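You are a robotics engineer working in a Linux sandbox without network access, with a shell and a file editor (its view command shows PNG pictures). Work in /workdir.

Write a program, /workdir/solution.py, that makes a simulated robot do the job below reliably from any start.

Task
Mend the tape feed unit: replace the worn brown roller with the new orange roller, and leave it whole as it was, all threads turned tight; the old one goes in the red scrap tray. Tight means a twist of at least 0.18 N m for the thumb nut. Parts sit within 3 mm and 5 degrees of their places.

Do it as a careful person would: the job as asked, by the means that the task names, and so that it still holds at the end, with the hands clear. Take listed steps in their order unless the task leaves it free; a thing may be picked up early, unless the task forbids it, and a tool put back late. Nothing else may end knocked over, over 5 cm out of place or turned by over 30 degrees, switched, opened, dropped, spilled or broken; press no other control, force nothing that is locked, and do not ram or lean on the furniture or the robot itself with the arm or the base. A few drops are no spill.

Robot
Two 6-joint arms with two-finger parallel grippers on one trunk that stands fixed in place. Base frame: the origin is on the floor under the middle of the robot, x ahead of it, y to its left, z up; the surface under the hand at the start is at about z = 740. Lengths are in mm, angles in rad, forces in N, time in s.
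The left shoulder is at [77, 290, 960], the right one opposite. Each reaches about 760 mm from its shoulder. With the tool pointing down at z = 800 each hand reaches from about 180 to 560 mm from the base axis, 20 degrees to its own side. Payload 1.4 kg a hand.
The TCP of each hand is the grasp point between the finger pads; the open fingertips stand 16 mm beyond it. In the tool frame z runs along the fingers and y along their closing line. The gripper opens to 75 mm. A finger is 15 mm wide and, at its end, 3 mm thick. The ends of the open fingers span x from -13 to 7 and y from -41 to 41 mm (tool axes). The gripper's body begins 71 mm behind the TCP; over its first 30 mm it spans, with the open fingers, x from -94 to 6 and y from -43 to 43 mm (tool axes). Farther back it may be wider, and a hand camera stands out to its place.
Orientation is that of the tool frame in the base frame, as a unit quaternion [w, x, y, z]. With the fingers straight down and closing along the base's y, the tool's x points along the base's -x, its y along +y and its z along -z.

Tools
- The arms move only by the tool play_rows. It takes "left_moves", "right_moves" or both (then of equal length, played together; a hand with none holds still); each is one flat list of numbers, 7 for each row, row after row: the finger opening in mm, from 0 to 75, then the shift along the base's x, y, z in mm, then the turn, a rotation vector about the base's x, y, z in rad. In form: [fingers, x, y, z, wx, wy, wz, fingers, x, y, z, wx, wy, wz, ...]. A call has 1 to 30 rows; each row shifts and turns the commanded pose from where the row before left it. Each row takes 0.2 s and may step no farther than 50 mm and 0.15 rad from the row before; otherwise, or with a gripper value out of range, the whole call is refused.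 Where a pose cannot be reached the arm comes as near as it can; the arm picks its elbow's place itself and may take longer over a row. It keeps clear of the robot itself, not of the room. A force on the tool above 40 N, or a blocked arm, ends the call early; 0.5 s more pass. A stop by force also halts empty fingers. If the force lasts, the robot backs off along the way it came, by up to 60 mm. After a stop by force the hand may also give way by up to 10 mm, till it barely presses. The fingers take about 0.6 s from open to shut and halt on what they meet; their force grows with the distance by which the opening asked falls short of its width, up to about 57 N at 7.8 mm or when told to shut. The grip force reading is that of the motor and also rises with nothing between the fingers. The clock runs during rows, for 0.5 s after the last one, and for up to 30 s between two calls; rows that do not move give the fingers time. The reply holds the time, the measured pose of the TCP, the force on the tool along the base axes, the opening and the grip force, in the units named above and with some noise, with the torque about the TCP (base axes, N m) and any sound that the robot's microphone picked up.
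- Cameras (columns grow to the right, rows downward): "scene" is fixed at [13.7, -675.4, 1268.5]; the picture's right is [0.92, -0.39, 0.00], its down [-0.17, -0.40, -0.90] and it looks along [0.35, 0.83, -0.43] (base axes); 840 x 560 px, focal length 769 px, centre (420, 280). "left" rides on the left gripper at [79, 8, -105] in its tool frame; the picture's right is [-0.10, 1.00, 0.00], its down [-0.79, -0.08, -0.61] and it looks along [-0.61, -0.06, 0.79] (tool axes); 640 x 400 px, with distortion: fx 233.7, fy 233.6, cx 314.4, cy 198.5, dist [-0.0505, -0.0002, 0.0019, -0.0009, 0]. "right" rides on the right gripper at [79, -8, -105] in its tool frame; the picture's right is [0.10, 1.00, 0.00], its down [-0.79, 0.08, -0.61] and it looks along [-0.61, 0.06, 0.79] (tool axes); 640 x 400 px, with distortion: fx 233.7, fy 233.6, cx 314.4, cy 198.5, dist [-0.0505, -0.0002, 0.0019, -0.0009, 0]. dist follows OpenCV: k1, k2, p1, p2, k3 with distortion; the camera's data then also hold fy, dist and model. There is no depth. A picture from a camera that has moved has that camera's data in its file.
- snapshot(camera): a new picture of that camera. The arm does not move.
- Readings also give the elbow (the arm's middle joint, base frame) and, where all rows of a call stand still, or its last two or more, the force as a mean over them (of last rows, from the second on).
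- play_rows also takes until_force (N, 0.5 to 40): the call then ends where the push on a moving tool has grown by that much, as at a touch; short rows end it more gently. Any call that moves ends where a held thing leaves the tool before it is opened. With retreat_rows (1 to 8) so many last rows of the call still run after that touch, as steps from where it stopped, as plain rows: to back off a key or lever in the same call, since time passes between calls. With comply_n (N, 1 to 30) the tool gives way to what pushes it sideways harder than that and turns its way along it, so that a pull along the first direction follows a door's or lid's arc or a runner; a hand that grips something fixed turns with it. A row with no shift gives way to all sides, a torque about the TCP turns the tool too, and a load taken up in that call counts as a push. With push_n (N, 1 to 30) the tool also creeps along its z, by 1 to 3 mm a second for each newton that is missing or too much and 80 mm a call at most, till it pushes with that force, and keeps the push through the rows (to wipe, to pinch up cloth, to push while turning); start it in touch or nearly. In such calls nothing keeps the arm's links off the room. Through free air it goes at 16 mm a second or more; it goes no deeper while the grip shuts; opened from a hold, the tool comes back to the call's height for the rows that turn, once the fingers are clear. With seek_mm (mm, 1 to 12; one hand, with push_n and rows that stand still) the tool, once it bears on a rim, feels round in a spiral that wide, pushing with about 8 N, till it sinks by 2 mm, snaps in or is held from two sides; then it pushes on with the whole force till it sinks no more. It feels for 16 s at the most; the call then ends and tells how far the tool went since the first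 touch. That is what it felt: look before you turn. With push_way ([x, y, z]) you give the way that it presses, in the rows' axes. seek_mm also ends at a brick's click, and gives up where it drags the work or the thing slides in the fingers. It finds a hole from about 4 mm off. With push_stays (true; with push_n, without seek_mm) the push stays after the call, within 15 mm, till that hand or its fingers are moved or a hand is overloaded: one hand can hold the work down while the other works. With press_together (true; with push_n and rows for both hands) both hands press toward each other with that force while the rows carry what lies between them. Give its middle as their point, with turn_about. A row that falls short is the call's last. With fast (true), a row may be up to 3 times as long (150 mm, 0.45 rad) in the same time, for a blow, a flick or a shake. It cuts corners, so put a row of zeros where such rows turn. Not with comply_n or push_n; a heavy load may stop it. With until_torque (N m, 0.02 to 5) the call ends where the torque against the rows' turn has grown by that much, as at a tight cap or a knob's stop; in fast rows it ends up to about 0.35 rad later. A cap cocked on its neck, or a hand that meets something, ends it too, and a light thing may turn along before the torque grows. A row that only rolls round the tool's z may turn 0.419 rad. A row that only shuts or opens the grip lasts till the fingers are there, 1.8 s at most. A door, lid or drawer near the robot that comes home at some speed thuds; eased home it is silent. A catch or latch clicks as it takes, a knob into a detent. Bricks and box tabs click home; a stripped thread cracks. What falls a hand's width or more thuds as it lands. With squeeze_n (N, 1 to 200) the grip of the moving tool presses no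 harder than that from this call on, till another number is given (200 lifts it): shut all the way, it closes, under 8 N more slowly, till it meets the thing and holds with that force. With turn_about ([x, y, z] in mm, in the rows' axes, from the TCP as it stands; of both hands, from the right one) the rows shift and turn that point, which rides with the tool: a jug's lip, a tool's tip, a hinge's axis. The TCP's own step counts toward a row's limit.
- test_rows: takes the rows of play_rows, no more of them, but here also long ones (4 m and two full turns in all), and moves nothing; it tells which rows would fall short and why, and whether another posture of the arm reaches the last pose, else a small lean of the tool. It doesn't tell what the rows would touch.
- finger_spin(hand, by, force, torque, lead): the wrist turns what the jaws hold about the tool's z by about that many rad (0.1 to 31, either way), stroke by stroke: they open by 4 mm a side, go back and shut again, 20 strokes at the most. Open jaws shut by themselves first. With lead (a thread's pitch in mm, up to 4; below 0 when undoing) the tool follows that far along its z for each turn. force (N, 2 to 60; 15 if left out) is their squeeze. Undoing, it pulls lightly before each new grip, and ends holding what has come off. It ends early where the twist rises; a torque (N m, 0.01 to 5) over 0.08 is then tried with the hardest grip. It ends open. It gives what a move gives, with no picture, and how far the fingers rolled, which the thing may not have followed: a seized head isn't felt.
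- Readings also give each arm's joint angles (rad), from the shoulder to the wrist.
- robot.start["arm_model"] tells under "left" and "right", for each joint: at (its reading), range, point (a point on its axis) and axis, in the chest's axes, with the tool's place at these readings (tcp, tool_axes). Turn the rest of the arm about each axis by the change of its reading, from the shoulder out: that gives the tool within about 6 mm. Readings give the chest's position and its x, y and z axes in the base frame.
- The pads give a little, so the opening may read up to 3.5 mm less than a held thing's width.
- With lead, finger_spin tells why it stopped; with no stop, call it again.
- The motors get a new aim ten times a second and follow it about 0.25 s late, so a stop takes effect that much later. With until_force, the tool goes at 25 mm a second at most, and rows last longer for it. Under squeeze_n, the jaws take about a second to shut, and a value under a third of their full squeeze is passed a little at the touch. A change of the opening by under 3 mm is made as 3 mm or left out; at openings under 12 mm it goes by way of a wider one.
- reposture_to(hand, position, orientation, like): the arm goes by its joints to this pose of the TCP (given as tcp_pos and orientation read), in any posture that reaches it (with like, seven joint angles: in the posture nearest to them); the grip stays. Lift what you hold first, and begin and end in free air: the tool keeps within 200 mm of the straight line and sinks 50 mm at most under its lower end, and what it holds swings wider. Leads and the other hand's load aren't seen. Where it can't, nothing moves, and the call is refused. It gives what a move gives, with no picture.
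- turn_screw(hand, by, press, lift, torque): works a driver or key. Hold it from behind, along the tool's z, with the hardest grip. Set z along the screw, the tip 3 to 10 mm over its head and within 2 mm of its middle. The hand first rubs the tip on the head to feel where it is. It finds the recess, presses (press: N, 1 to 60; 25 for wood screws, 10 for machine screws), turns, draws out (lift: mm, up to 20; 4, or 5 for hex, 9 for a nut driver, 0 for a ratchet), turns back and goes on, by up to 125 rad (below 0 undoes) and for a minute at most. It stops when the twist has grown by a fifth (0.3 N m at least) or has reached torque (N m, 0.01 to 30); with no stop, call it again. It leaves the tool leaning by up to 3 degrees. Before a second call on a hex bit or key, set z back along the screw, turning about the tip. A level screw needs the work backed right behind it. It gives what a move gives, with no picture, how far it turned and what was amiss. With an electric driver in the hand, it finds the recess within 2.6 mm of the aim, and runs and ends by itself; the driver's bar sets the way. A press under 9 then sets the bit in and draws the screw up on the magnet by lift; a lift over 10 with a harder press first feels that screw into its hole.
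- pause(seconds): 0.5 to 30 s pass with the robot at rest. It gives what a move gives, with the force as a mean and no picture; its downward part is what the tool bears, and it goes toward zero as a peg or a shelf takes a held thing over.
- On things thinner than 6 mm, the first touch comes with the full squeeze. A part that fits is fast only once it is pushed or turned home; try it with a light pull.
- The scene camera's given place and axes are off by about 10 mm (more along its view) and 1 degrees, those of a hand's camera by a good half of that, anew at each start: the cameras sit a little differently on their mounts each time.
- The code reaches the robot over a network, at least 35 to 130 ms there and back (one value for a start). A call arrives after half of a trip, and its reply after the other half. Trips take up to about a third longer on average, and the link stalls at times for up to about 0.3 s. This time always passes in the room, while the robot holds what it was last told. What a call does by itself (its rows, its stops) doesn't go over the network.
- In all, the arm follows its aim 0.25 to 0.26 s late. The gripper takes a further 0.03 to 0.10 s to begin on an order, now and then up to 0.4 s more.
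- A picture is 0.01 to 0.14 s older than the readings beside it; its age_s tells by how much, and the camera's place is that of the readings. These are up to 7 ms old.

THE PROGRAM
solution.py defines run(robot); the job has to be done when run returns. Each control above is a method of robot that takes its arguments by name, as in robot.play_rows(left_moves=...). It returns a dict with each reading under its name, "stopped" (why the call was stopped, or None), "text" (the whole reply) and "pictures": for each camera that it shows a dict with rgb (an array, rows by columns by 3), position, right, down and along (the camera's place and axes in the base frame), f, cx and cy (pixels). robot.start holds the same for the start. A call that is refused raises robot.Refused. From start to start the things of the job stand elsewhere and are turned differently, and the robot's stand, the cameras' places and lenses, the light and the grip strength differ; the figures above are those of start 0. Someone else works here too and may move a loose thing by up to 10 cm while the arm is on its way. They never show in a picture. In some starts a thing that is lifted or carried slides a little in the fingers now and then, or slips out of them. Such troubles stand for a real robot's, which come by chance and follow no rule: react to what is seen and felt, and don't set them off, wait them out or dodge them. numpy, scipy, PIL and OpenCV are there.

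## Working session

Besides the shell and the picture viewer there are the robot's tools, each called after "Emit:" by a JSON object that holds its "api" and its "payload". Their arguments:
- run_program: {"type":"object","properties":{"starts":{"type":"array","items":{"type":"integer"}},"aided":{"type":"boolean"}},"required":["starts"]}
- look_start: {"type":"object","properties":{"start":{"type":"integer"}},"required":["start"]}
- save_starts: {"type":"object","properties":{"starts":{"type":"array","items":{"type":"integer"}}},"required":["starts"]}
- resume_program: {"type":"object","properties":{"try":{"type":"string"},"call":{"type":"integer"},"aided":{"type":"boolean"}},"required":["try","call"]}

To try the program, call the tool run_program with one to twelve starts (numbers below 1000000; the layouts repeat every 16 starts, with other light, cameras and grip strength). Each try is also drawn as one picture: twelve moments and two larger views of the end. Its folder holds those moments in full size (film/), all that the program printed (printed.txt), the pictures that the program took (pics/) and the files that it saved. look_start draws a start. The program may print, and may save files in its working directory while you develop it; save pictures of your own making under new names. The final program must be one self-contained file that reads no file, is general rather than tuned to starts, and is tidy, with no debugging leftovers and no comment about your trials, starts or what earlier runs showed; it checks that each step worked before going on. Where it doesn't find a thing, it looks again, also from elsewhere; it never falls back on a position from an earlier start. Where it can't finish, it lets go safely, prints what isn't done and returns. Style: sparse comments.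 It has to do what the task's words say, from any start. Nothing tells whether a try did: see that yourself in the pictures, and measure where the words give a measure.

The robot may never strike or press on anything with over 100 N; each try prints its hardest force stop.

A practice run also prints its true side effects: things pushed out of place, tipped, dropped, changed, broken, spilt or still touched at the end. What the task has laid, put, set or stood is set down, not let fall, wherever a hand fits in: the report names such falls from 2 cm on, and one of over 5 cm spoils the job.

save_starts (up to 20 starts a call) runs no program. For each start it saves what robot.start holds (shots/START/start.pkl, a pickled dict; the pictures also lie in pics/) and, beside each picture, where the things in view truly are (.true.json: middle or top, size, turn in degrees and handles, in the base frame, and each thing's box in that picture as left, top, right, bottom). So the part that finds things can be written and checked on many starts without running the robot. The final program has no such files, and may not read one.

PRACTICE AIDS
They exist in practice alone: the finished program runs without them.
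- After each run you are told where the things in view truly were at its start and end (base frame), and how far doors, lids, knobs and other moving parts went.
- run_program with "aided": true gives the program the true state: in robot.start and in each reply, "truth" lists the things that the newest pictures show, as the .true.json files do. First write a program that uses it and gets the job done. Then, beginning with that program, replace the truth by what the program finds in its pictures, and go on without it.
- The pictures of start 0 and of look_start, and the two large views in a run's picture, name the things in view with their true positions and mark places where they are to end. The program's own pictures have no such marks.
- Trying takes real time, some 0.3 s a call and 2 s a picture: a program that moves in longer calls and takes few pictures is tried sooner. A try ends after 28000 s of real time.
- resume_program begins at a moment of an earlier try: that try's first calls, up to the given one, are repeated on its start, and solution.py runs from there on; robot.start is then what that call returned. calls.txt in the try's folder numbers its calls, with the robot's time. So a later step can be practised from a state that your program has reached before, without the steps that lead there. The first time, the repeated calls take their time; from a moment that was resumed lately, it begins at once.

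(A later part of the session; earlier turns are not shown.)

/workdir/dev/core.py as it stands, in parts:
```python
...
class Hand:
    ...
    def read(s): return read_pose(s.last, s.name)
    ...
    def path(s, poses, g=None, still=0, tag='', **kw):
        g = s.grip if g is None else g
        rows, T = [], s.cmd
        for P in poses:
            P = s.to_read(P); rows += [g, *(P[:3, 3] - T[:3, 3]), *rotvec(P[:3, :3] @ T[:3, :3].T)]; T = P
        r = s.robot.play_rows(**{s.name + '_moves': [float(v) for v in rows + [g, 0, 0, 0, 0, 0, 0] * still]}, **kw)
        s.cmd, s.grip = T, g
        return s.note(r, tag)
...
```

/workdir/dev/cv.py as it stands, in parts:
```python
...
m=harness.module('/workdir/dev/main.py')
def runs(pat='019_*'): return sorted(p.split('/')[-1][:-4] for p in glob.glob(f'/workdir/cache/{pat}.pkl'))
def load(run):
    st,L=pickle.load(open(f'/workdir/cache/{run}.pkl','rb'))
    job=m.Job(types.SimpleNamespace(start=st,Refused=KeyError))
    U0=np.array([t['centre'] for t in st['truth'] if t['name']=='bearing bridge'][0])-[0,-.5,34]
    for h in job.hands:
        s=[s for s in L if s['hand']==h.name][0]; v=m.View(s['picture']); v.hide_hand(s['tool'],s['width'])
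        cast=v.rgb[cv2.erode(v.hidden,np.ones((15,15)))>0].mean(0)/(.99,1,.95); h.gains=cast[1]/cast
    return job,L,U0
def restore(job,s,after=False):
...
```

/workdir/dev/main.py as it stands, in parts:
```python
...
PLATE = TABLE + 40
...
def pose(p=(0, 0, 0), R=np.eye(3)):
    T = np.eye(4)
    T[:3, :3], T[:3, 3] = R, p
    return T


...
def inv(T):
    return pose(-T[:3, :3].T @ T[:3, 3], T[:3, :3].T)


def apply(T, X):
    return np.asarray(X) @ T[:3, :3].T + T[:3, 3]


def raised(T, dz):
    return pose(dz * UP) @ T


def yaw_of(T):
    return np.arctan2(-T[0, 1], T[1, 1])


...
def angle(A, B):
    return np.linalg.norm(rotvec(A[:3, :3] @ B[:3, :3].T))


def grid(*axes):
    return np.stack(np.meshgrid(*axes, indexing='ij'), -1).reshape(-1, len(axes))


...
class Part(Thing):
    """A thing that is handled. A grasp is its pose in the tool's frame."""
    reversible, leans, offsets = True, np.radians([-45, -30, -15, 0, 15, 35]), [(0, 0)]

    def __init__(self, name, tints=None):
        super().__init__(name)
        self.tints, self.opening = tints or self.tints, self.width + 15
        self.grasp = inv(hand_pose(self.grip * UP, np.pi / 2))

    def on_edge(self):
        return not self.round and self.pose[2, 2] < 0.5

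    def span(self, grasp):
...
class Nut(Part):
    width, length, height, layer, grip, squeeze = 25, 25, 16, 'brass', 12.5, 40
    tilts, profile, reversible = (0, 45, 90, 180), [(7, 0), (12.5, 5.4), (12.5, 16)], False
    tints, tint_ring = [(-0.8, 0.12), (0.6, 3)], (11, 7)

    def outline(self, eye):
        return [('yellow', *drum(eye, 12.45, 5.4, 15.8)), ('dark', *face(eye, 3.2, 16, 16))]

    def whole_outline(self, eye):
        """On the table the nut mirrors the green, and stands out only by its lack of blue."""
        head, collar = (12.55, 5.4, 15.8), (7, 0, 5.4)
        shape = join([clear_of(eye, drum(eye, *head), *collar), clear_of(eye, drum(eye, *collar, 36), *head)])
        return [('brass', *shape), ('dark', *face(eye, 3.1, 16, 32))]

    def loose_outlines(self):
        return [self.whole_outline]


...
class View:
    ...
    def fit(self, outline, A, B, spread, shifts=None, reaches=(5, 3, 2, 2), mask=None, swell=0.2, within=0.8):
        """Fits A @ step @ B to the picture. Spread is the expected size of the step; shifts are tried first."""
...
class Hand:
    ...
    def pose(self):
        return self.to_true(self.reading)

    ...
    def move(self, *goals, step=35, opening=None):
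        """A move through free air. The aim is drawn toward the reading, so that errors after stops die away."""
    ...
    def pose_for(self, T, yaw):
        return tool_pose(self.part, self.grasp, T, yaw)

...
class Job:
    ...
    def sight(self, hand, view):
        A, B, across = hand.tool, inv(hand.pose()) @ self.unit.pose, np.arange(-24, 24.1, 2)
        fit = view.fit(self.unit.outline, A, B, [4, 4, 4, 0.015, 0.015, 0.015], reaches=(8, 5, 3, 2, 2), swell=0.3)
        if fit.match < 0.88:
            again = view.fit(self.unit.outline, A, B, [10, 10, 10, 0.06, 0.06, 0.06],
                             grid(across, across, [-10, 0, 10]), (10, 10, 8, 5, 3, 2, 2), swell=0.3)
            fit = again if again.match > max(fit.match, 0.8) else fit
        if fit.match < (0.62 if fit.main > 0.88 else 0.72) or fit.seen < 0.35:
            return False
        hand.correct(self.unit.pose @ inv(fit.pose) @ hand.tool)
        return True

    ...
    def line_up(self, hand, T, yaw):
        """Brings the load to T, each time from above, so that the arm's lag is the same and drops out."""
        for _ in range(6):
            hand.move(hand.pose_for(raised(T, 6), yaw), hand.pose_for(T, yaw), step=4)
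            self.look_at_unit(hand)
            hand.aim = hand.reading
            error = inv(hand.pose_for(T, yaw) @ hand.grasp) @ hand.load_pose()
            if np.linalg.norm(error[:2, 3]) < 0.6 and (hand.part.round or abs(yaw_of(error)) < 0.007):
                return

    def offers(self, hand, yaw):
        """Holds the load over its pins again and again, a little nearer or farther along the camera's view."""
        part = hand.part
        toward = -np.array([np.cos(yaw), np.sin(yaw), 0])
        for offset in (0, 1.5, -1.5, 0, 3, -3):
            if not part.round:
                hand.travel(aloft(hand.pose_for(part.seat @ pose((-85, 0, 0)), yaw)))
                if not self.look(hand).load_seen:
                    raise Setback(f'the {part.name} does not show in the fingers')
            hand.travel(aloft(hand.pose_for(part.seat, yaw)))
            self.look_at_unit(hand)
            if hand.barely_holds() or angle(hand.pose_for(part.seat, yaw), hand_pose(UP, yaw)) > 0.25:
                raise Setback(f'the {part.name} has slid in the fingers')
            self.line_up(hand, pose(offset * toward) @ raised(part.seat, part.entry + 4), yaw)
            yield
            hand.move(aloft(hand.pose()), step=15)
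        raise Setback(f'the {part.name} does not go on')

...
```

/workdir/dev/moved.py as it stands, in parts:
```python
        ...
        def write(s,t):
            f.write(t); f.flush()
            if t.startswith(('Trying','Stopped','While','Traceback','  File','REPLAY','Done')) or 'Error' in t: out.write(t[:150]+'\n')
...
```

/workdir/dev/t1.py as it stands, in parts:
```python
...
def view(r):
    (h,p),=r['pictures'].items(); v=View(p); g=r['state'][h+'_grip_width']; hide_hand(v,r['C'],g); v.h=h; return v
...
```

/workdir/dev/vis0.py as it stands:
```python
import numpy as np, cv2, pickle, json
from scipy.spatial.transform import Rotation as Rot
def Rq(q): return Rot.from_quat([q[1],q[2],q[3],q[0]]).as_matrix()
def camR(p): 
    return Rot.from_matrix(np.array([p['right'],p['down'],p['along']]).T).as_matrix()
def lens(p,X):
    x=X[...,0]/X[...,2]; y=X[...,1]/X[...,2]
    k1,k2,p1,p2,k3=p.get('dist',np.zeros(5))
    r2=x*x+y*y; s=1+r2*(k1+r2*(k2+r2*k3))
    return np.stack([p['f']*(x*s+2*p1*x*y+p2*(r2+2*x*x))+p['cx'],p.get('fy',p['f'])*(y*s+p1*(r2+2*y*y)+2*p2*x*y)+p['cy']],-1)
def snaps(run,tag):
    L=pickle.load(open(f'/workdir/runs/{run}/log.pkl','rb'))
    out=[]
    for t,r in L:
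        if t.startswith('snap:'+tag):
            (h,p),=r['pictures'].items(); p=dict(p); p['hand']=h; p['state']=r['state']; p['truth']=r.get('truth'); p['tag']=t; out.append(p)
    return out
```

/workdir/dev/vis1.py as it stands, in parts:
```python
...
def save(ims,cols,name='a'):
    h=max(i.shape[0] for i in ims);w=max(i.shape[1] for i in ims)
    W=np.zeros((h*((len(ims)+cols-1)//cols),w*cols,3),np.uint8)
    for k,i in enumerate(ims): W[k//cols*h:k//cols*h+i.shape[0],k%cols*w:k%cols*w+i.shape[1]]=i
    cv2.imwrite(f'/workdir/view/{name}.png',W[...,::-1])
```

View /workdir/view/a.png

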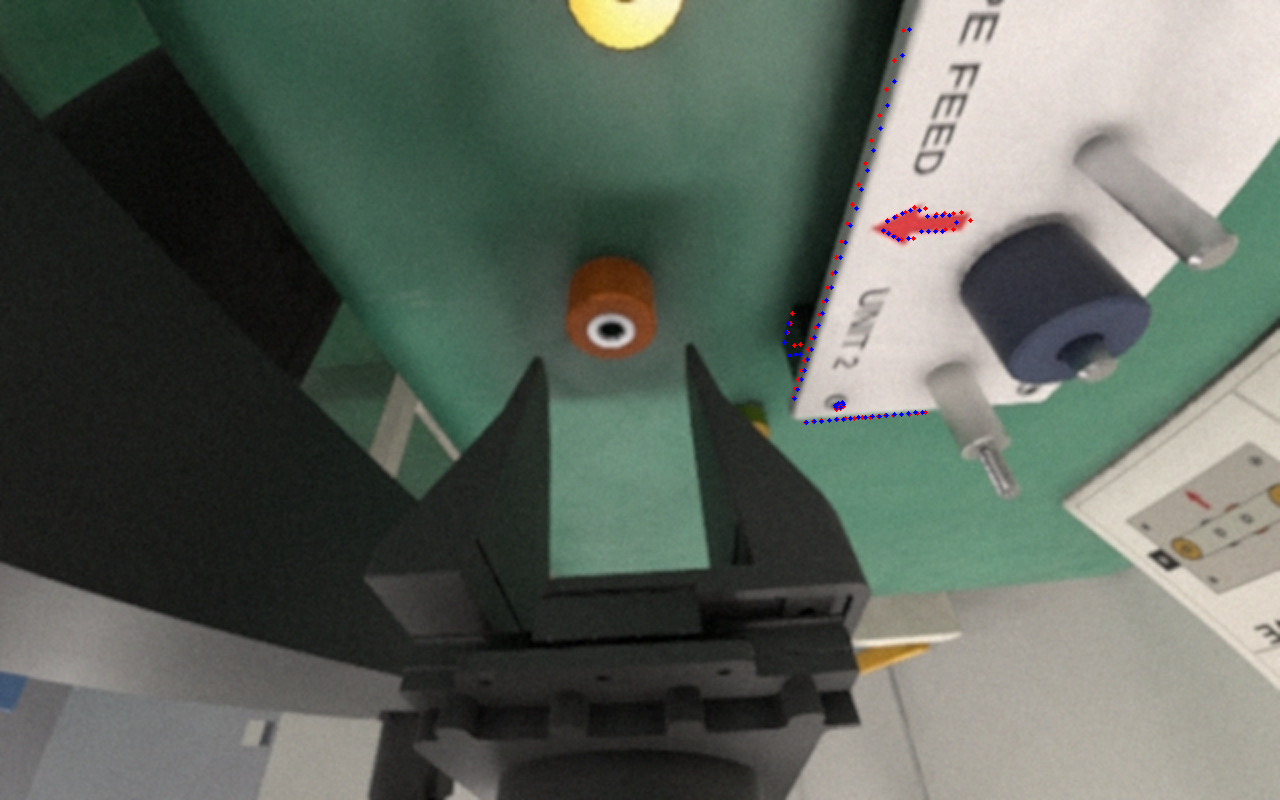

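```bash
cd /workdir/dev; cat > t60.py <<'EOF'
"""low views: size of the correction by the first and by the wide fit"""
import sys; sys.path.insert(0,'/workdir/dev')
from cv import *
np.set_printoptions(precision=1,suppress=True,linewidth=200)
R=[]
for run in sum([runs(p) for p in sys.argv[1:]],[]):
    job,L,U0=load(run)
    for s in L:
        if not s['by'].startswith('close_in') or not s['sighted']: continue
        h,v=restore(job,s,False); P0=h.pose()
        if m.apply(P0,m.PAD)[2]>800: continue
        A,B,across=h.tool,m.inv(P0)@job.unit.pose,np.arange(-24,24.1,2)
        f=v.fit(job.unit.outline,A,B,[4,4,4,.015,.015,.015],reaches=(8,5,3,2,2),swell=.3)
        g=v.fit(job.unit.outline,A,B,[10,10,10,.06,.06,.06],m.grid(across,across,[-10,0,10]),(10,10,8,5,3,2,2),swell=.3) if f.match<.88 else f
        g=g if g.match>max(f.match,.8) else f
        r=[]
        for x in (f,g):
            P=job.unit.pose@m.inv(x.pose)@h.tool; r+=[np.linalg.norm(P[:3,3]-P0[:3,3]),P[2,3]-P0[2,3],np.degrees(m.angle(P,P0))]
        R.append(r)
        if r[3]>5 or r[5]>2: print(run,s['n'],f'{f.match:.2f} {g.match:.2f} seen {f.seen:.2f}',np.array(r))
R=np.array(R); print(len(R),np.sqrt((R**2).mean(0)))
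EOF
time python t60.py '019_*' '022_*' '023_*' '025_*' '041_*'
```

```text
019_start3 134 0.92 0.92 seen 0.55 [ 3.1 -2.2  2.6  3.1 -2.2  2.6]
022_start48 281 0.92 0.92 seen 0.55 [7.9 6.3 3.4 7.9 6.3 3.4]
022_start49 282 0.69 0.69 seen 0.45 [5.5 0.8 0.9 5.5 0.8 0.9]
022_start59 196 0.50 0.50 seen 0.87 [ 6.6 -0.8  3.2  6.6 -0.8  3.2]
022_start59 202 0.52 0.52 seen 0.80 [16.7 -5.9  1.3 16.7 -5.9  1.3]
022_start59 208 0.52 0.52 seen 0.87 [ 5.1 -0.1  3.2  5.1 -0.1  3.2]
022_start59 233 0.82 0.82 seen 0.61 [ 2.3 -1.2  2.1  2.3 -1.2  2.1]
022_start62 228 0.72 0.72 seen 0.64 [ 4.5 -1.1  2.   4.5 -1.1  2. ]
023_start64 275 0.88 0.88 seen 0.50 [5.4 4.7 1.9 5.4 4.7 1.9]
023_start66 155 0.62 0.84 seen 0.47 [11.   5.7  1.3 10.5  5.4  1.2]
023_start66 289 0.83 0.83 seen 0.69 [4.  3.6 2.6 4.  3.6 2.6]
023_start66 452 0.79 0.79 seen 0.63 [ 1.  -1.   2.1  1.  -1.   2.1]
023_start67 131 0.85 0.87 seen 0.53 [ 3.3 -1.4  2.3  3.8 -1.6  2.7]
023_start68 240 0.77 0.77 seen 0.61 [ 2.8 -2.3  2.3  2.8 -2.3  2.3]
023_start70 175 0.72 0.95 seen 0.38 [ 8.5  2.2  1.   7.7 -1.   2.5]
025_start79 344 0.80 0.88 seen 0.38 [4.8 0.2 1.4 5.1 0.4 2.4]
025_start80 189 0.72 0.72 seen 0.61 [1.8 1.5 3.4 1.8 1.5 3.4]
041_start129 386 0.69 0.69 seen 0.39 [6.7 2.4 0.7 6.7 2.4 0.7]
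041_start130 162 0.81 0.88 seen 0.53 [ 6.1  4.1  2.3 10.   6.1  6.9]
041_start130 167 0.80 0.85 seen 0.53 [4.5 2.7 2.4 8.1 4.8 6.5]
120 [3.4 1.7 1.3 3.5 1.8 1.5]
real	0m13.259s
user	0m11.093s
sys	0m2.124s
```

```bash
cd /workdir/dev; python - <<'EOF'
s=open('main.py').read()
def rep(a,b):
    global s
    assert s.count(a)==1,a
    s=s.replace(a,b)
rep("""        if fit.match < 0.88:
            again = view.fit(self.unit.outline""","""        if fit.match < 0.88 and hand.pose()[2, 3] > PLATE + 30:
            again = view.fit(self.unit.outline""")
rep("""        for _ in range(6):
            hand.move(hand.pose_for(raised(T, 6), yaw)""","""        for slack in (0.6, 0.6, 0.7, 0.9, 1.2, 1.5, 1.8):
            hand.move(hand.pose_for(raised(T, 6), yaw)""")
rep("""            if np.linalg.norm(error[:2, 3]) < 0.6 and (hand.part.round or abs(yaw_of(error)) < 0.007):""",
"""            if np.linalg.norm(error[:2, 3]) < slack and (hand.part.round or abs(yaw_of(error)) < slack / 85):""")
rep("""        for offset in (0, 1.5, -1.5, 0, 3, -3):""","""        for offset in part.feints:""")
rep("""    reversible, leans, offsets = True, np.radians([-45, -30, -15, 0, 15, 35]), [(0, 0)]
""","""    reversible, leans, offsets = True, np.radians([-45, -30, -15, 0, 15, 35]), [(0, 0)]
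    aims = (0, -1.5, 1.5, 0, -3, 3)
""")
rep("for offset in part.feints:","for offset in part.aims:")
rep("""    tints, tint_ring = [(-0.8, 0.12), (0.6, 3)], (11, 7)
""","""    tints, tint_ring = [(-0.8, 0.12), (0.6, 3)], (11, 7)
    aims = (-1.3, -3, 0, -4.5, -2, 1.5)  # against the white bridge it looks smaller, hence farther, than it is
""")
open('main.py','w').write(s)
EOF
awk 'length>120{print FILENAME": "FNR": "length}' main.py; cd ..; for s in 124 125 132; do echo == $s; grep -n -B3 -A12 "^Trying" runs/041_start$s/details.txt | grep -v "sink<" | cut -c1-190; done
```

```text
== 124
51-#47 109.6 r move<travel pad [ 358.9 -175.7  863.1] yaw 90 F [-0.5  0.  -0.8] tq 0.05 g 24.7  
52-#48 look park<take_off nut 0.98(0.97)/0.65 unit 0.93(0.88)/0.95 sighted True shift [-5.1  5.3  1.6] [-1.6 -0.2 -2.2] grasp [ 3.3 -0.1 -2.1] [-0.2 -0.7  0. ] load [-111.1  -52.8   71.9] -0
53-#49 111.2 r move<set_down pad [ 360.1 -173.3  816.2] yaw 90 F [ 0.  -1.1  2.8] tq 0.04 g 0.0 stopped in row 4 (right hand): the held thing left the tool; the commanded pose is now the mea
54:Trying again: the thumb nut slipped out of the fingers.
55-#50 112.4 r release<recover pad [ 360.2 -173.2  816.3] yaw 90 F [-1.9 -0.2  0. ] tq 0.05 g 40.1  
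56-#51 113.9 r move<recover pad [ 360.5 -174.2  862.6] yaw 90 F [ 0.1  0.5 -2.3] tq 0.01 g 40.1  
57-#52 look find<recover unit 0.91(0.90)/0.89 sighted True shift [-6.3  6.5  0.5] [-1.7 -0.4 -2.3]
58-     lift None nut 0.00(0.00)/0.00 
59-     spot thumb nut True nut 0.98(0.97)/1.00 [-104.7  -46.3  -40.2] err [ 0.3  0.2 -0.2] tilt 0/0
60-Done: take the first thumb nut off.
61-#53 119.7 r move<travel pad [463.9 -70.4 866. ] yaw -85 F [-6.8 -4.5 -1.6] tq 0.02 g 40.1  
62-#54 look look_at_unit<reach_in<unscrew unit 0.92(0.82)/0.91 sighted True shift [-6.4  2.5  2.3] [ 0.1 -2.  -1.8]
63-#55 120.8 r move<reach_in pad [464.5 -69.8 851.9] yaw -85 F [-2.5 -1.5  1.2] tq 0.03 g 40.1  
64-#56 look look_at_unit<reach_in<unscrew unit 0.89(0.87)/0.80 sighted True shift [-6.2  3.1  2.7] [ 0.1 -2.1 -1.7]
65-#57 122.1 r move<reach_in pad [463.  -68.7 832.4] yaw -85 F [ 0.3 -0.6  1.6] tq 0.04 g 40.1  
66-     lift 1.27 nut 0.98(0.95)/1.00 err [0.  0.5 1.3] tilt 0/0
--
114-#103 216.8 r shut<pick pad [ 465.2 -132.4  816.9] yaw 90 F [0.  0.3 0.5] tq -0.01 g 25.6  
115-#104 219.0 r pull<pick pad [ 464.5 -132.9  837.7] yaw 90 F [-0.6  1.6 -2.5] tq -0.01 g 25.6  
116-#105 220.9 r move<pick pad [ 464.8 -132.2  863.4] yaw 90 F [-0.5 -0.8  0.6] tq 0.0 g 0.0 stopped in row 2 (right hand): the held thing left the tool; the commanded pose is now the measur
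117:Trying again: the bridge slipped out of the fingers.
118-#106 222.1 r release<recover pad [ 464.9 -132.4  863.5] yaw 90 F [-0.1 -1.2 -0.6] tq -0.02 g 40.7  
119-#107 223.0 r move<recover pad [ 465.1 -132.5  864.3] yaw 90 F [-2.3 -0.6 -1.6] tq 0.03 g 40.7  
120-#108 look find<recover unit 0.74(0.74)/0.49 unit 0.74(0.74)/0.49 sighted True shift [-1.1  5.9  0.8] [-1.5  0.9 -1.8]
121-     spot bridge True [16] brid 1.00(0.96)/1.00 brid 0.86(0.81)/1.00 brid 0.86(0.77)/1.00 [-43.4  -0.3   1. ] err [ 0.6 -0.8  1. ] tilt 0/180
122-#109 225.0 r move<travel pad [ 419.9 -131.   863.6] yaw 67 F [ 4.1  0.3 -1. ] tq 0.01 g 40.7  
123-#110 look find<close_in<pick unit 0.76(0.75)/0.74 unit 0.76(0.76)/0.74 sighted True shift [-3.1  2.9  0.4] [-0.9  0.3 -2.2]
124-     spot bridge True [16] brid 1.00(0.96)/1.00 brid 0.84(0.80)/0.96 brid 0.84(0.80)/0.96 [-43.7   0.1   0.1] err [ 0.3 -0.4  0.1] tilt 0/180
125-#111 226.6 r move<travel pad [ 417.1 -130.4  815.2] yaw 67 F [ 0.1 -0.3  2.6] tq 0.03 g 40.7  
126-#112 look close_in<pick<shift unit 0.76(0.76)/0.80 unit 0.76(0.76)/0.80 sighted True shift [-2.1  3.1  1. ] [-0.8  0.4 -2.2]
127-     spot bridge True [16] brid 1.00(0.96)/1.00 brid 0.82(0.78)/1.00 brid 0.82(0.78)/1.00 [-43.6  -0.    0.1] err [ 0.4 -0.5  0.1] tilt 0/180
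128-#113 228.3 r move<close_in pad [ 417.4 -130.1  796.4] yaw 67 F [ 0.5 -0.4  1.9] tq 0.06 g 40.7  
129-#114 229.6 r move<close_in pad [ 417.1 -130.   787.5] yaw 67 F [-0.1 -0.3  4. ] tq 0.0 g 40.7  
== 125
345-#312 468.6 r move<close_in pad [357.8 -43.1 752.6] yaw 0 F [-3.1 -2.2  2.5] tq -0.05 g 40.4  
346-#313 470.0 r shut<pick pad [357.5 -42.6 752.1] yaw 0 F [-2.1 -1.2  2. ] tq 0.04 g 24.5  
347-#314 471.9 r move<pick pad [357.4 -41.7 819.9] yaw 1 F [ 1.7  1.9 -0.4] tq 0.03 g 0.0 stopped in row 4 (right hand): the held thing left the tool; the commanded pose is now the measured 
348:Trying again: the thumb nut slipped out of the fingers.
349-#315 472.9 r release<recover pad [357.5 -41.9 819.8] yaw 1 F [1.  0.5 0. ] tq -0.03 g 40.0  
350-#316 474.3 r move<recover pad [358.7 -41.5 862.7] yaw 1 F [ 0.8  0.7 -1.9] tq 0.0 g 40.0  
351-#317 look find<recover unit 0.89(0.84)/0.95 sighted True shift [ 2.8 -1.3  0.1] [-3.3  1.7  2.1]
352-     lift None nut 0.00(0.00)/0.00 
353-     spot thumb nut True [26] nut 0.97(0.95)/1.00 nut 0.68(0.67)/1.00 nut 0.71(0.65)/1.00 [-106.6   41.1  -40. ] err [ 0.4  0.6 -0. ] tilt 0/0
354-#318 476.0 r move<travel pad [355.1 -48.9 864.9] yaw 0 F [ 0.7  1.8 -0.6] tq 0.02 g 40.0  
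355-#319 look find<close_in<pick unit 0.83(0.79)/0.79 unit 0.83(0.79)/0.79 sighted True shift [ 2.  -1.5  0.2] [-3.3  1.5  2.1]
356-     spot thumb nut True nut 0.98(0.96)/1.00 [-106.5   41.   -40.4] err [ 0.5  0.5 -0.4] tilt 0/0
357-#320 477.4 r move<travel pad [356.  -47.8 782.4] yaw 0 F [-1.7 -1.3  2.9] tq -0.05 g 40.0  
358-#321 look close_in<pick<fetch unit 0.81(0.76)/0.46 unit 0.81(0.76)/0.46 sighted True shift [-0.4  0.5  2. ] [-3.3  1.3  1.7]
359-     spot thumb nut True nut 0.99(0.96)/1.00 [-105.4   43.4  -41.1] err [ 1.6  2.9 -1.1] tilt 0/0
360-#322 478.8 r move<close_in pad [357.  -47.2 762.8] yaw -0 F [-0.2 -0.1  1.9] tq -0.03 g 40.0  
== 132
112-#103 202.9 l shut<pick pad [363.9  11.  815.5] yaw -90 F [ 3.8 -3.1  2.3] tq 0.0 g 25.9  
113-#104 205.0 l pull<pick pad [364.1  11.2 836.8] yaw -90 F [ 1.9 -1.5 -2.9] tq -0.01 g 25.9  
114-#105 206.7 l move<pick pad [364.2  10.5 863.3] yaw -90 F [-2.6  2.4 -0.7] tq -0.03 g 0.0 stopped in row 2 (left hand): the held thing left the tool; the commanded pose is now the measure
115:Trying again: the bridge slipped out of the fingers.
116-#106 207.8 l release<recover pad [363.8  10.6 862.9] yaw -90 F [-1.   1.4 -1.4] tq 0.01 g 41.6  
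117-#107 208.6 l move<recover pad [363.5  10.6 864.2] yaw -90 F [ 4.6 -3.4 -1. ] tq -0.01 g 41.6  
118-#108 look find<recover unit 1.00(1.00)/0.52 sighted True shift [-6.1 -8.2 -0.3] [ 2.3 -2.4 -1.8]
119-     lift -0.29 [19] brid 1.00(0.99)/1.00 brid 1.00(0.99)/1.00 brid 0.81(0.76)/1.00 err [ 0.   0.5 -0.3] tilt 0/0
120-     spot bridge True  [ 0.   0.  29.7] err [ 0.   0.5 -0.3] tilt 0/0
121-#109 210.6 l move<travel pad [364.8  11.2 864.3] yaw -90 F [-4.2  2.7 -1.8] tq 0.01 g 41.6  
122-#110 look look_at_unit<reach_in<pick unit 1.00(1.00)/0.52 sighted True shift [-6.8 -9.1  0. ] [ 2.3 -2.4 -2. ]
123-#111 211.7 l move<reach_in pad [364.   11.4 838.2] yaw -90 F [0.7 0.7 1.6] tq 0.0 g 41.6  
124-#112 look look_at_unit<reach_in<pick unit 1.00(0.99)/0.49 sighted True shift [-7.2 -9.9  0.2] [ 2.5 -2.4 -2.1]
125-#113 213.1 l move<reach_in pad [363.7  11.9 816.7] yaw -90 F [ 0.3 -0.3  1.5] tq 0.0 g 41.6  
126-#114 214.8 l shut<pick pad [363.5  12.3 816.2] yaw -90 F [-4.   3.8  0.1] tq 0.01 g 25.9  
127-#115 217.0 l pull<pick pad [364.2  11.6 837.5] yaw -90 F [ 0.7  0.2 -3.1] tq 0.04 g 25.9  
```

```bash
cd /workdir/dev; cat > t61.py <<'EOF'
import sys; sys.path.insert(0,'/workdir/dev')
import harness,cv2,numpy as np
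from vis1 import save
ims=[]
for a in sys.argv[1:]:
    run,n=a.split(':'); L=harness.load(run); r=L[int(n)][2]; p=list(r['pictures'].values())[0]['rgb']
    print(a,[ (t['tilt'],t['centre']) for t in r['truth'] if t['name']=='bearing bridge'])
    ims.append(cv2.resize(p[:300,200:440],None,fx=3,fy=3,interpolation=cv2.INTER_CUBIC))
save(ims,2)
EOF
grep -n "look close_in" -A1 ../runs/041_start124/details.txt | grep -B1 "spot bridge" | cut -c1-60;  grep -n "look close_in" -A1 ../runs/041_start125/details.txt | grep -B1 "spot bridge" | cut -c1-60; python - <<'EOF'
import sys; sys.path.insert(0,'/workdir/dev')
import harness
L=harness.load('041_start124')
for t in L[112][2]['truth']: print(t)
EOF
```

```text
126:#112 look close_in<pick<shift unit 0.76(0.76)/0.80 unit 
127-     spot bridge True [16] brid 1.00(0.96)/1.00 brid 0.8
--
238:#209 look close_in<pick<fetch  sighted False shift [-2.4
239-     spot bridge True [16] brid 1.00(0.96)/1.00 brid 1.0
227:#204 look close_in<pick<fetch  sighted False shift [-0.9
228-     spot bridge True [16] brid 1.00(0.96)/1.00 brid 1.0
{'name': 'blue pinch roller', 'centre': [467.0, -153.0, 794.0], 'size': [31.0, 31.0, 29.0], 'yaw': -90.0, 'tilt': 0, 'foot_top_z': [780.0, 809.0]}
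{'name': 'orange roller', 'centre': [453.0, -289.0, 751.0], 'size': [32.0, 32.0, 22.0], 'yaw': 117.0, 'tilt': 0, 'foot_top_z': [740.0, 762.0]}
{'name': 'bearing bridge', 'centre': [423.0, -136.0, 784.0], 'size': [150.0, 26.0, 8.0], 'yaw': -113.0, 'tilt': 180, 'foot_top_z': [780.0, 788.0]}
{'name': 'thumb nut', 'centre': [362.0, -90.0, 748.0], 'size': [26.0, 26.0, 16.0], 'yaw': -94.0, 'tilt': 0, 'foot_top_z': [740.0, 756.0]}
{'name': 'thumb nut', 'centre': [362.0, -183.0, 748.0], 'size': [26.0, 26.0, 16.0], 'yaw': 64.0, 'tilt': 0, 'foot_top_z': [740.0, 756.0]}
{'name': 'worn brown roller', 'centre': [467.0, -120.0, 791.0], 'size': [32.0, 32.0, 22.0], 'yaw': -90.0, 'tilt': 0, 'foot_top_z': [780.0, 802.0]}
{'name': 'red scrap tray inside', 'top': [517.0, 163.0, 744.0], 'size': [110.0, 90.0], 'yaw': -87.0}
{'name': 'leaflet', 'centre': [641.0, -170.0, 873.0], 'size': [420.0, 193.0, 265.0], 'yaw': -84.0, 'tilt': 0, 'foot_top_z': [740.0, 1005.0]}
{'name': 'red scrap tray', 'centre': [517.0, 163.0, 757.0], 'size': [130.0, 110.0, 35.0], 'yaw': -87.0, 'tilt': 0, 'foot_top_z': [740.0, 775.0]}
```

```bash
cd /workdir/dev; python t61.py 041_start124:209 041_start125:204
```

```text
041_start124:209 [(180, [286.0, -133.0, 744.0])]
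041_start125:204 [(0, [285.0, -131.0, 744.0])]
```

View /workdir/view/a.png

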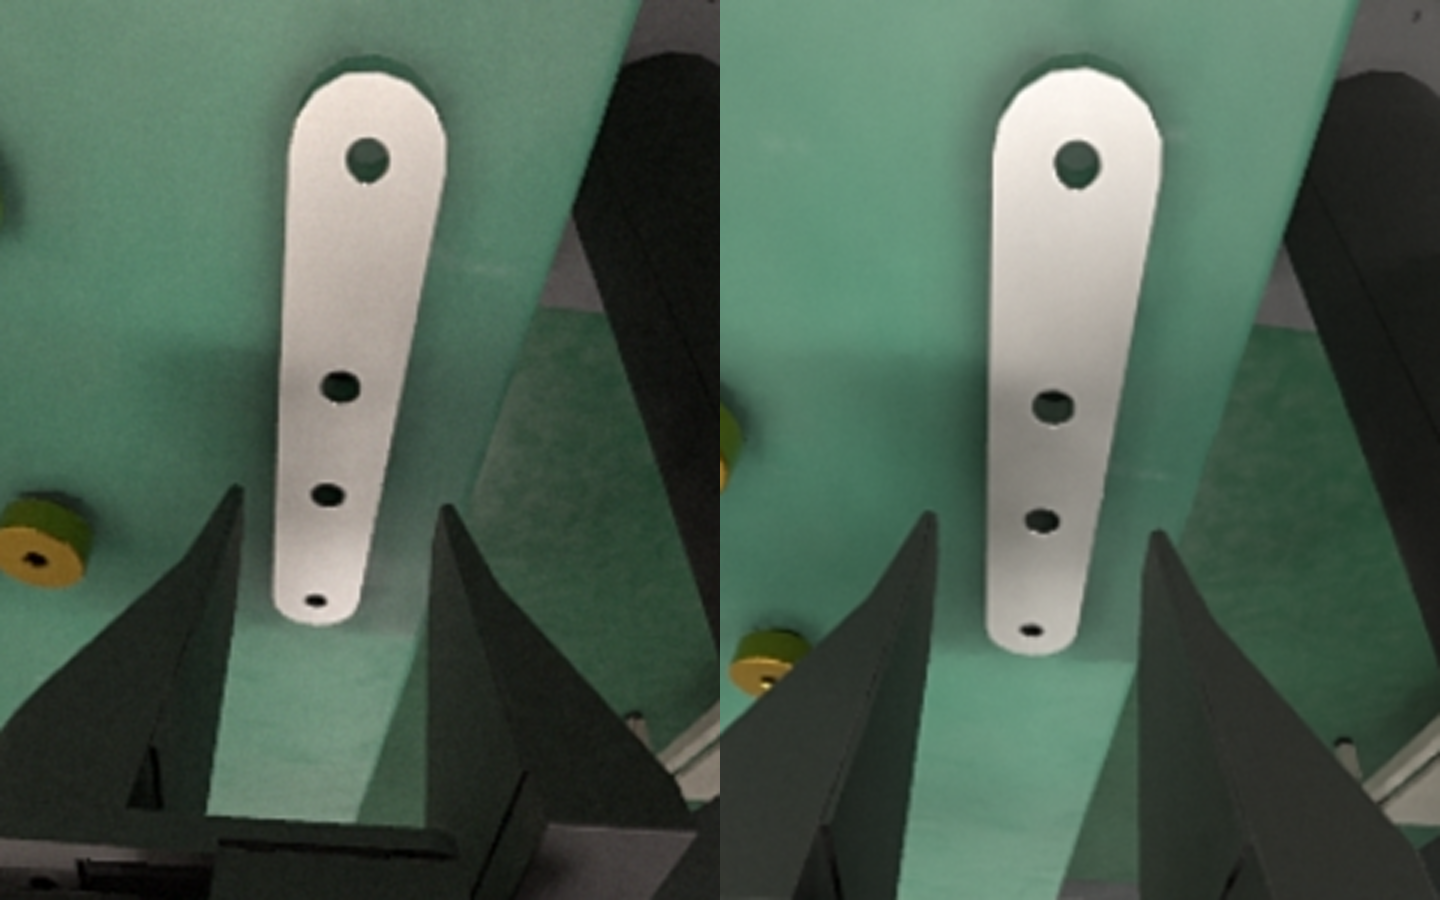

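```bash
cd /workdir; cp dev/main.py dev/main_042.py; cat solution.py
```

```text
import sys; sys.path.insert(0,'/workdir/dev')
import harness
def run(robot): harness.go(robot)
```

Emit:
{"api": "run_program", "payload": {"starts": [136,137,138,139,140,141,142,143,144,145,146,147], "aided": true}}

```text
start 136: the program ran to its end; ended at 240 s after 152 calls; force stops 0; side effects: none; picture: runs/042_start136/film.png
truly, at the start (base frame, mm): blue pinch roller middle [417.0, -103.0, 794.0], turned -90.0 degrees; orange roller middle [366.0, -224.0, 751.0], turned 106.0 degrees; bearing bridge middle [417.0, -87.0, 814.0], turned -90.0 degrees; thumb nut middle [417.0, -25.0, 826.0], turned -90.0 degrees; thumb nut middle [417.0, -149.0, 826.0], turned -90.0 degrees; worn brown roller middle [417.0, -70.0, 791.0], turned -90.0 degrees; red scrap tray inside top [467.0, 213.0, 744.0], turned -87.0 degrees; red scrap tray middle [467.0, 213.0, 757.0], turned -87.0 degrees; leaflet middle [657.0, -206.0, 873.0], turned -82.0 degrees
truly, at the end (base frame, mm): blue pinch roller middle [417.0, -103.0, 794.0], turned -90.0 degrees; orange roller middle [366.0, -224.0, 751.0], turned 106.0 degrees; bearing bridge middle [395.0, 99.0, 744.0], turned -90.0 degrees; thumb nut middle [315.0, -42.0, 748.0], turned -104.0 degrees; thumb nut middle [313.0, -134.0, 748.0], turned -91.0 degrees; worn brown roller middle [417.0, -70.0, 791.0], turned -90.0 degrees; red scrap tray inside top [467.0, 213.0, 744.0], turned -87.0 degrees; red scrap tray middle [467.0, 213.0, 757.0], turned -87.0 degrees; leaflet middle [657.0, -206.0, 873.0], turned -82.0 degrees
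Trying again: the right hand fell short.
Trying again: the right hand fell short.
Trying again: the right hand fell short.
Trying again: the right hand fell short.
Trying again: the right hand fell short.
Trying again: the right hand fell short.
Trying again: the right hand fell short.
Trying again: the right hand fell short.
Stopped, because too many setbacks. Not done: take the bridge off; tell which roller is the worn one; put the worn roller in the scrap tray; put the o
While withdrawing: the right hand fell short.

start 137: the program ran to its end; ended at 597 s after 354 calls; force stops 0; side effects: none; picture: runs/042_start137/film.png
truly, at the start (base frame, mm): blue pinch roller middle [367.0, -53.0, 794.0], turned -90.0 degrees; orange roller middle [274.0, -220.0, 751.0], turned 95.0 degrees; bearing bridge middle [367.0, -37.0, 814.0], turned -90.0 degrees; thumb nut middle [367.0, 25.0, 826.0], turned -90.0 degrees; thumb nut middle [367.0, -99.0, 826.0], turned -90.0 degrees; worn brown roller middle [367.0, -20.0, 791.0], turned -90.0 degrees; red scrap tray inside top [417.0, 263.0, 744.0], turned -87.0 degrees; red scrap tray middle [417.0, 263.0, 757.0], turned -87.0 degrees; leaflet middle [642.0, -138.0, 873.0], turned -83.0 degrees
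truly, at the end (base frame, mm): blue pinch roller middle [367.0, -53.0, 794.0], turned -90.0 degrees; orange roller middle [367.0, -20.0, 791.0], turned 124.0 degrees; bearing bridge middle [367.0, -37.0, 814.0], turned -90.0 degrees; thumb nut middle [367.0, 25.0, 826.0], turned -87.0 degrees; thumb nut middle [367.0, -99.0, 826.0], turned -89.0 degrees; worn brown roller middle [415.0, 263.0, 755.0], turned -91.0 degrees; red scrap tray inside top [417.0, 263.0, 744.0], turned -87.0 degrees; red scrap tray middle [417.0, 263.0, 757.0], turned -87.0 degrees; leaflet middle [642.0, -138.0, 873.0], turned -83.0 degrees

start 138: the program ran to its end; ended at 546 s after 327 calls; force stops 0; side effects: none; picture: runs/042_start138/film.png
truly, at the start (base frame, mm): blue pinch roller middle [417.0, -53.0, 794.0], turned -90.0 degrees; orange roller middle [362.0, -219.0, 751.0], turned -71.0 degrees; bearing bridge middle [417.0, -37.0, 814.0], turned -90.0 degrees; thumb nut middle [417.0, 25.0, 826.0], turned -90.0 degrees; thumb nut middle [417.0, -99.0, 826.0], turned -90.0 degrees; worn brown roller middle [417.0, -20.0, 791.0], turned -90.0 degrees; red scrap tray inside top [467.0, 263.0, 744.0], turned -87.0 degrees; red scrap tray middle [467.0, 263.0, 757.0], turned -87.0 degrees; leaflet middle [616.0, -80.0, 873.0], turned -93.0 degrees
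truly, at the end (base frame, mm): blue pinch roller middle [417.0, -53.0, 794.0], turned -90.0 degrees; orange roller middle [417.0, -20.0, 791.0], turned 18.0 degrees; bearing bridge middle [417.0, -37.0, 814.0], turned -90.0 degrees; thumb nut middle [417.0, 25.0, 826.0], turned 25.0 degrees; thumb nut middle [417.0, -99.0, 826.0], turned -2.0 degrees; worn brown roller middle [465.0, 265.0, 755.0], turned -90.0 degrees; red scrap tray inside top [467.0, 263.0, 744.0], turned -87.0 degrees; red scrap tray middle [467.0, 263.0, 757.0], turned -87.0 degrees

start 139: the program ran to its end; ended at 543 s after 333 calls; force stops 0; side effects: none; picture: runs/042_start139/film.png
truly, at the start (base frame, mm): blue pinch roller middle [367.0, -53.0, 794.0], turned -90.0 degrees; orange roller middle [290.0, -173.0, 751.0], turned 109.0 degrees; bearing bridge middle [367.0, -37.0, 814.0], turned -90.0 degrees; thumb nut middle [367.0, 25.0, 826.0], turned -90.0 degrees; thumb nut middle [367.0, -99.0, 826.0], turned -90.0 degrees; worn brown roller middle [367.0, -20.0, 791.0], turned -90.0 degrees; red scrap tray inside top [417.0, 263.0, 744.0], turned -87.0 degrees; leaflet middle [542.0, -140.0, 873.0], turned -96.0 degrees; red scrap tray middle [417.0, 263.0, 757.0], turned -87.0 degrees
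truly, at the end (base frame, mm): blue pinch roller middle [367.0, -53.0, 794.0], turned -90.0 degrees; orange roller middle [367.0, -20.0, 791.0], turned 153.0 degrees; bearing bridge middle [367.0, -37.0, 814.0], turned -90.0 degrees; thumb nut middle [367.0, 25.0, 826.0], turned -94.0 degrees; thumb nut middle [367.0, -99.0, 826.0], turned -93.0 degrees; worn brown roller middle [416.0, 259.0, 755.0], turned -90.0 degrees; red scrap tray inside top [417.0, 263.0, 744.0], turned -87.0 degrees; red scrap tray middle [417.0, 263.0, 757.0], turned -87.0 degrees; leaflet middle [542.0, -140.0, 873.0], turned -96.0 degrees

start 140: the program ran to its end; ended at 579 s after 353 calls; force stops 0; side effects: none; picture: runs/042_start140/film.png
truly, at the start (base frame, mm): blue pinch roller middle [467.0, -153.0, 794.0], turned -90.0 degrees; orange roller middle [453.0, -289.0, 751.0], turned 117.0 degrees; bearing bridge middle [467.0, -137.0, 814.0], turned -90.0 degrees; thumb nut middle [467.0, -75.0, 826.0], turned -90.0 degrees; thumb nut middle [467.0, -199.0, 826.0], turned -90.0 degrees; worn brown roller middle [467.0, -120.0, 791.0], turned -90.0 degrees; red scrap tray inside top [517.0, 163.0, 744.0], turned -87.0 degrees; leaflet middle [641.0, -170.0, 873.0], turned -84.0 degrees; red scrap tray middle [517.0, 163.0, 757.0], turned -87.0 degrees
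truly, at the end (base frame, mm): blue pinch roller middle [467.0, -153.0, 794.0], turned -90.0 degrees; orange roller middle [467.0, -120.0, 791.0], turned -93.0 degrees; bearing bridge middle [467.0, -137.0, 814.0], turned -90.0 degrees; thumb nut middle [467.0, -75.0, 826.0], turned -10.0 degrees; thumb nut middle [467.0, -199.0, 826.0], turned 165.0 degrees; worn brown roller middle [517.0, 165.0, 755.0], turned -90.0 degrees; red scrap tray inside top [517.0, 163.0, 744.0], turned -87.0 degrees; red scrap tray middle [517.0, 163.0, 757.0], turned -87.0 degrees; leaflet middle [641.0, -170.0, 873.0], turned -84.0 degrees
Trying again: the thumb nut slipped out of the fingers.

start 141: the program ran to its end; ended at 565 s after 365 calls; force stops 0; side effects: none; picture: runs/042_start141/film.png
truly, at the start (base frame, mm): blue pinch roller middle [467.0, -103.0, 794.0], turned -90.0 degrees; orange roller middle [427.0, -425.0, 751.0], turned -115.0 degrees; bearing bridge middle [467.0, -87.0, 814.0], turned -90.0 degrees; thumb nut middle [467.0, -25.0, 826.0], turned -90.0 degrees; thumb nut middle [467.0, -149.0, 826.0], turned -90.0 degrees; worn brown roller middle [467.0, -70.0, 791.0], turned -90.0 degrees; red scrap tray inside top [517.0, 213.0, 744.0], turned -87.0 degrees; red scrap tray middle [517.0, 213.0, 757.0], turned -87.0 degrees
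truly, at the end (base frame, mm): blue pinch roller middle [467.0, -103.0, 794.0], turned -90.0 degrees; orange roller middle [467.0, -70.0, 791.0], turned -28.0 degrees; bearing bridge middle [467.0, -87.0, 814.0], turned -90.0 degrees; thumb nut middle [467.0, -25.0, 826.0], turned 123.0 degrees; thumb nut middle [467.0, -149.0, 826.0], turned 170.0 degrees; worn brown roller middle [513.0, 208.0, 755.0], turned -86.0 degrees; red scrap tray inside top [517.0, 213.0, 744.0], turned -87.0 degrees; red scrap tray middle [517.0, 213.0, 757.0], turned -87.0 degrees

start 142: the program ran to its end; ended at 601 s after 374 calls; force stops 0; side effects: none; picture: runs/042_start142/film.png
truly, at the start (base frame, mm): blue pinch roller middle [467.0, -3.0, 794.0], turned -90.0 degrees; orange roller middle [331.0, -33.0, 751.0], turned 159.0 degrees; bearing bridge middle [467.0, 13.0, 814.0], turned -90.0 degrees; thumb nut middle [467.0, 75.0, 826.0], turned -90.0 degrees; thumb nut middle [467.0, -49.0, 826.0], turned -90.0 degrees; worn brown roller middle [467.0, 30.0, 791.0], turned -90.0 degrees; red scrap tray inside top [517.0, 313.0, 744.0], turned -87.0 degrees; red scrap tray middle [517.0, 313.0, 757.0], turned -87.0 degrees
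truly, at the end (base frame, mm): blue pinch roller middle [467.0, -3.0, 794.0], turned -90.0 degrees; orange roller middle [467.0, 30.0, 791.0], turned 71.0 degrees; bearing bridge middle [467.0, 13.0, 814.0], turned -90.0 degrees; thumb nut middle [467.0, 75.0, 826.0], turned -109.0 degrees; thumb nut middle [467.0, -49.0, 826.0], turned -169.0 degrees; worn brown roller middle [523.0, 317.0, 755.0], turned -75.0 degrees; red scrap tray inside top [523.0, 315.0, 744.0], turned -87.0 degrees; red scrap tray middle [523.0, 315.0, 757.0], turned -87.0 degrees

start 143: the program ran to its end; ended at 568 s after 340 calls; force stops 1, the hardest at 40 N; side effects: none; picture: runs/042_start143/film.png
truly, at the start (base frame, mm): blue pinch roller middle [367.0, 47.0, 794.0], turned -90.0 degrees; orange roller middle [215.0, 18.0, 751.0], turned -36.0 degrees; bearing bridge middle [367.0, 63.0, 814.0], turned -90.0 degrees; thumb nut middle [367.0, 125.0, 826.0], turned -90.0 degrees; thumb nut middle [367.0, 1.0, 826.0], turned -90.0 degrees; worn brown roller middle [367.0, 80.0, 791.0], turned -90.0 degrees; red scrap tray inside top [417.0, 363.0, 744.0], turned -87.0 degrees; red scrap tray middle [417.0, 363.0, 757.0], turned -87.0 degrees
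truly, at the end (base frame, mm): blue pinch roller middle [367.0, 47.0, 794.0], turned -90.0 degrees; orange roller middle [367.0, 80.0, 791.0], turned -35.0 degrees; bearing bridge middle [367.0, 63.0, 814.0], turned -90.0 degrees; thumb nut middle [367.0, 125.0, 826.0], turned 70.0 degrees; thumb nut middle [367.0, 1.0, 826.0], turned -88.0 degrees; worn brown roller middle [414.0, 373.0, 755.0], turned -74.0 degrees; red scrap tray inside top [417.0, 363.0, 744.0], turned -87.0 degrees; red scrap tray middle [417.0, 363.0, 757.0], turned -87.0 degrees
Trying again: the left hand fell short.

start 144: the program ran to its end; ended at 604 s after 345 calls; force stops 0; side effects: none; picture: runs/042_start144/film.png
truly, at the start (base frame, mm): blue pinch roller middle [367.0, -53.0, 794.0], turned -90.0 degrees; orange roller middle [273.0, 4.0, 751.0], turned 21.0 degrees; bearing bridge middle [367.0, -37.0, 814.0], turned -90.0 degrees; thumb nut middle [367.0, 25.0, 826.0], turned -90.0 degrees; thumb nut middle [367.0, -99.0, 826.0], turned -90.0 degrees; worn brown roller middle [367.0, -20.0, 791.0], turned -90.0 degrees; red scrap tray inside top [417.0, 263.0, 744.0], turned -87.0 degrees; leaflet middle [566.0, -110.0, 873.0], turned -94.0 degrees; red scrap tray middle [417.0, 263.0, 757.0], turned -87.0 degrees
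truly, at the end (base frame, mm): blue pinch roller middle [367.0, -53.0, 794.0], turned -90.0 degrees; orange roller middle [367.0, -20.0, 791.0], turned 21.0 degrees; bearing bridge middle [367.0, -37.0, 814.0], turned -90.0 degrees; thumb nut middle [367.0, 25.0, 826.0], turned 80.0 degrees; thumb nut middle [367.0, -99.0, 826.0], turned -88.0 degrees; worn brown roller middle [417.0, 268.0, 755.0], turned -90.0 degrees; red scrap tray inside top [417.0, 263.0, 744.0], turned -87.0 degrees; red scrap tray middle [417.0, 263.0, 757.0], turned -87.0 degrees; leaflet middle [566.0, -110.0, 873.0], turned -94.0 degrees
Trying again: the bridge has slid in the fingers.

start 145: the program ran to its end; ended at 558 s after 335 calls; force stops 0; side effects: none; picture: runs/042_start145/film.png
truly, at the start (base frame, mm): blue pinch roller middle [467.0, -3.0, 794.0], turned -90.0 degrees; orange roller middle [363.0, -53.0, 751.0], turned -35.0 degrees; bearing bridge middle [467.0, 13.0, 814.0], turned -90.0 degrees; thumb nut middle [467.0, 75.0, 826.0], turned -90.0 degrees; thumb nut middle [467.0, -49.0, 826.0], turned -90.0 degrees; worn brown roller middle [467.0, 30.0, 791.0], turned -90.0 degrees; red scrap tray inside top [517.0, 313.0, 744.0], turned -87.0 degrees; red scrap tray middle [517.0, 313.0, 757.0], turned -87.0 degrees
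truly, at the end (base frame, mm): blue pinch roller middle [467.0, -3.0, 794.0], turned -90.0 degrees; orange roller middle [467.0, 30.0, 791.0], turned -125.0 degrees; bearing bridge middle [467.0, 13.0, 814.0], turned 90.0 degrees; thumb nut middle [467.0, 75.0, 826.0], turned -104.0 degrees; thumb nut middle [467.0, -49.0, 826.0], turned 32.0 degrees; worn brown roller middle [518.0, 317.0, 755.0], turned -75.0 degrees; red scrap tray inside top [517.0, 313.0, 744.0], turned -87.0 degrees; red scrap tray middle [517.0, 313.0, 757.0], turned -87.0 degrees
Trying again: the bridge slipped out of the fingers.

start 146: the program ran to its end; ended at 625 s after 368 calls; force stops 0; side effects: none; picture: runs/042_start146/film.png
truly, at the start (base frame, mm): blue pinch roller middle [367.0, 47.0, 794.0], turned -90.0 degrees; orange roller middle [226.0, 15.0, 751.0], turned 153.0 degrees; bearing bridge middle [367.0, 63.0, 814.0], turned -90.0 degrees; thumb nut middle [367.0, 125.0, 826.0], turned -90.0 degrees; thumb nut middle [367.0, 1.0, 826.0], turned -90.0 degrees; worn brown roller middle [367.0, 80.0, 791.0], turned -90.0 degrees; red scrap tray inside top [417.0, 363.0, 744.0], turned -87.0 degrees; red scrap tray middle [417.0, 363.0, 757.0], turned -87.0 degrees; leaflet middle [660.0, -12.0, 873.0], turned -86.0 degrees
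truly, at the end (base frame, mm): blue pinch roller middle [367.0, 47.0, 794.0], turned -90.0 degrees; orange roller middle [367.0, 80.0, 791.0], turned 65.0 degrees; bearing bridge middle [367.0, 63.0, 814.0], turned -90.0 degrees; thumb nut middle [367.0, 125.0, 826.0], turned 78.0 degrees; thumb nut middle [367.0, 1.0, 826.0], turned -90.0 degrees; worn brown roller middle [419.0, 367.0, 755.0], turned -76.0 degrees; red scrap tray inside top [417.0, 363.0, 744.0], turned -87.0 degrees; red scrap tray middle [417.0, 363.0, 757.0], turned -87.0 degrees
Trying again: the bridge slipped out of the fingers.

start 147: the program ran to its end; ended at 557 s after 347 calls; force stops 0; side effects: none; picture: runs/042_start147/film.png
truly, at the start (base frame, mm): blue pinch roller middle [367.0, -103.0, 794.0], turned -90.0 degrees; orange roller middle [237.0, -138.0, 751.0], turned 128.0 degrees; bearing bridge middle [367.0, -87.0, 814.0], turned -90.0 degrees; thumb nut middle [367.0, -25.0, 826.0], turned -90.0 degrees; thumb nut middle [367.0, -149.0, 826.0], turned -90.0 degrees; worn brown roller middle [367.0, -70.0, 791.0], turned -90.0 degrees; red scrap tray inside top [417.0, 213.0, 744.0], turned -87.0 degrees; red scrap tray middle [417.0, 213.0, 757.0], turned -87.0 degrees; leaflet middle [648.0, -213.0, 873.0], turned -97.0 degrees
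truly, at the end (base frame, mm): blue pinch roller middle [367.0, -103.0, 794.0], turned -90.0 degrees; orange roller middle [367.0, -70.0, 791.0], turned 126.0 degrees; bearing bridge middle [367.0, -87.0, 814.0], turned -90.0 degrees; thumb nut middle [367.0, -25.0, 826.0], turned -91.0 degrees; thumb nut middle [367.0, -149.0, 826.0], turned -29.0 degrees; worn brown roller middle [420.0, 207.0, 755.0], turned -90.0 degrees; red scrap tray inside top [417.0, 213.0, 744.0], turned -87.0 degrees; red scrap tray middle [417.0, 213.0, 757.0], turned -87.0 degrees; leaflet middle [648.0, -213.0, 873.0], turned -97.0 degrees
Trying again: the bridge slipped out of the fingers.
```

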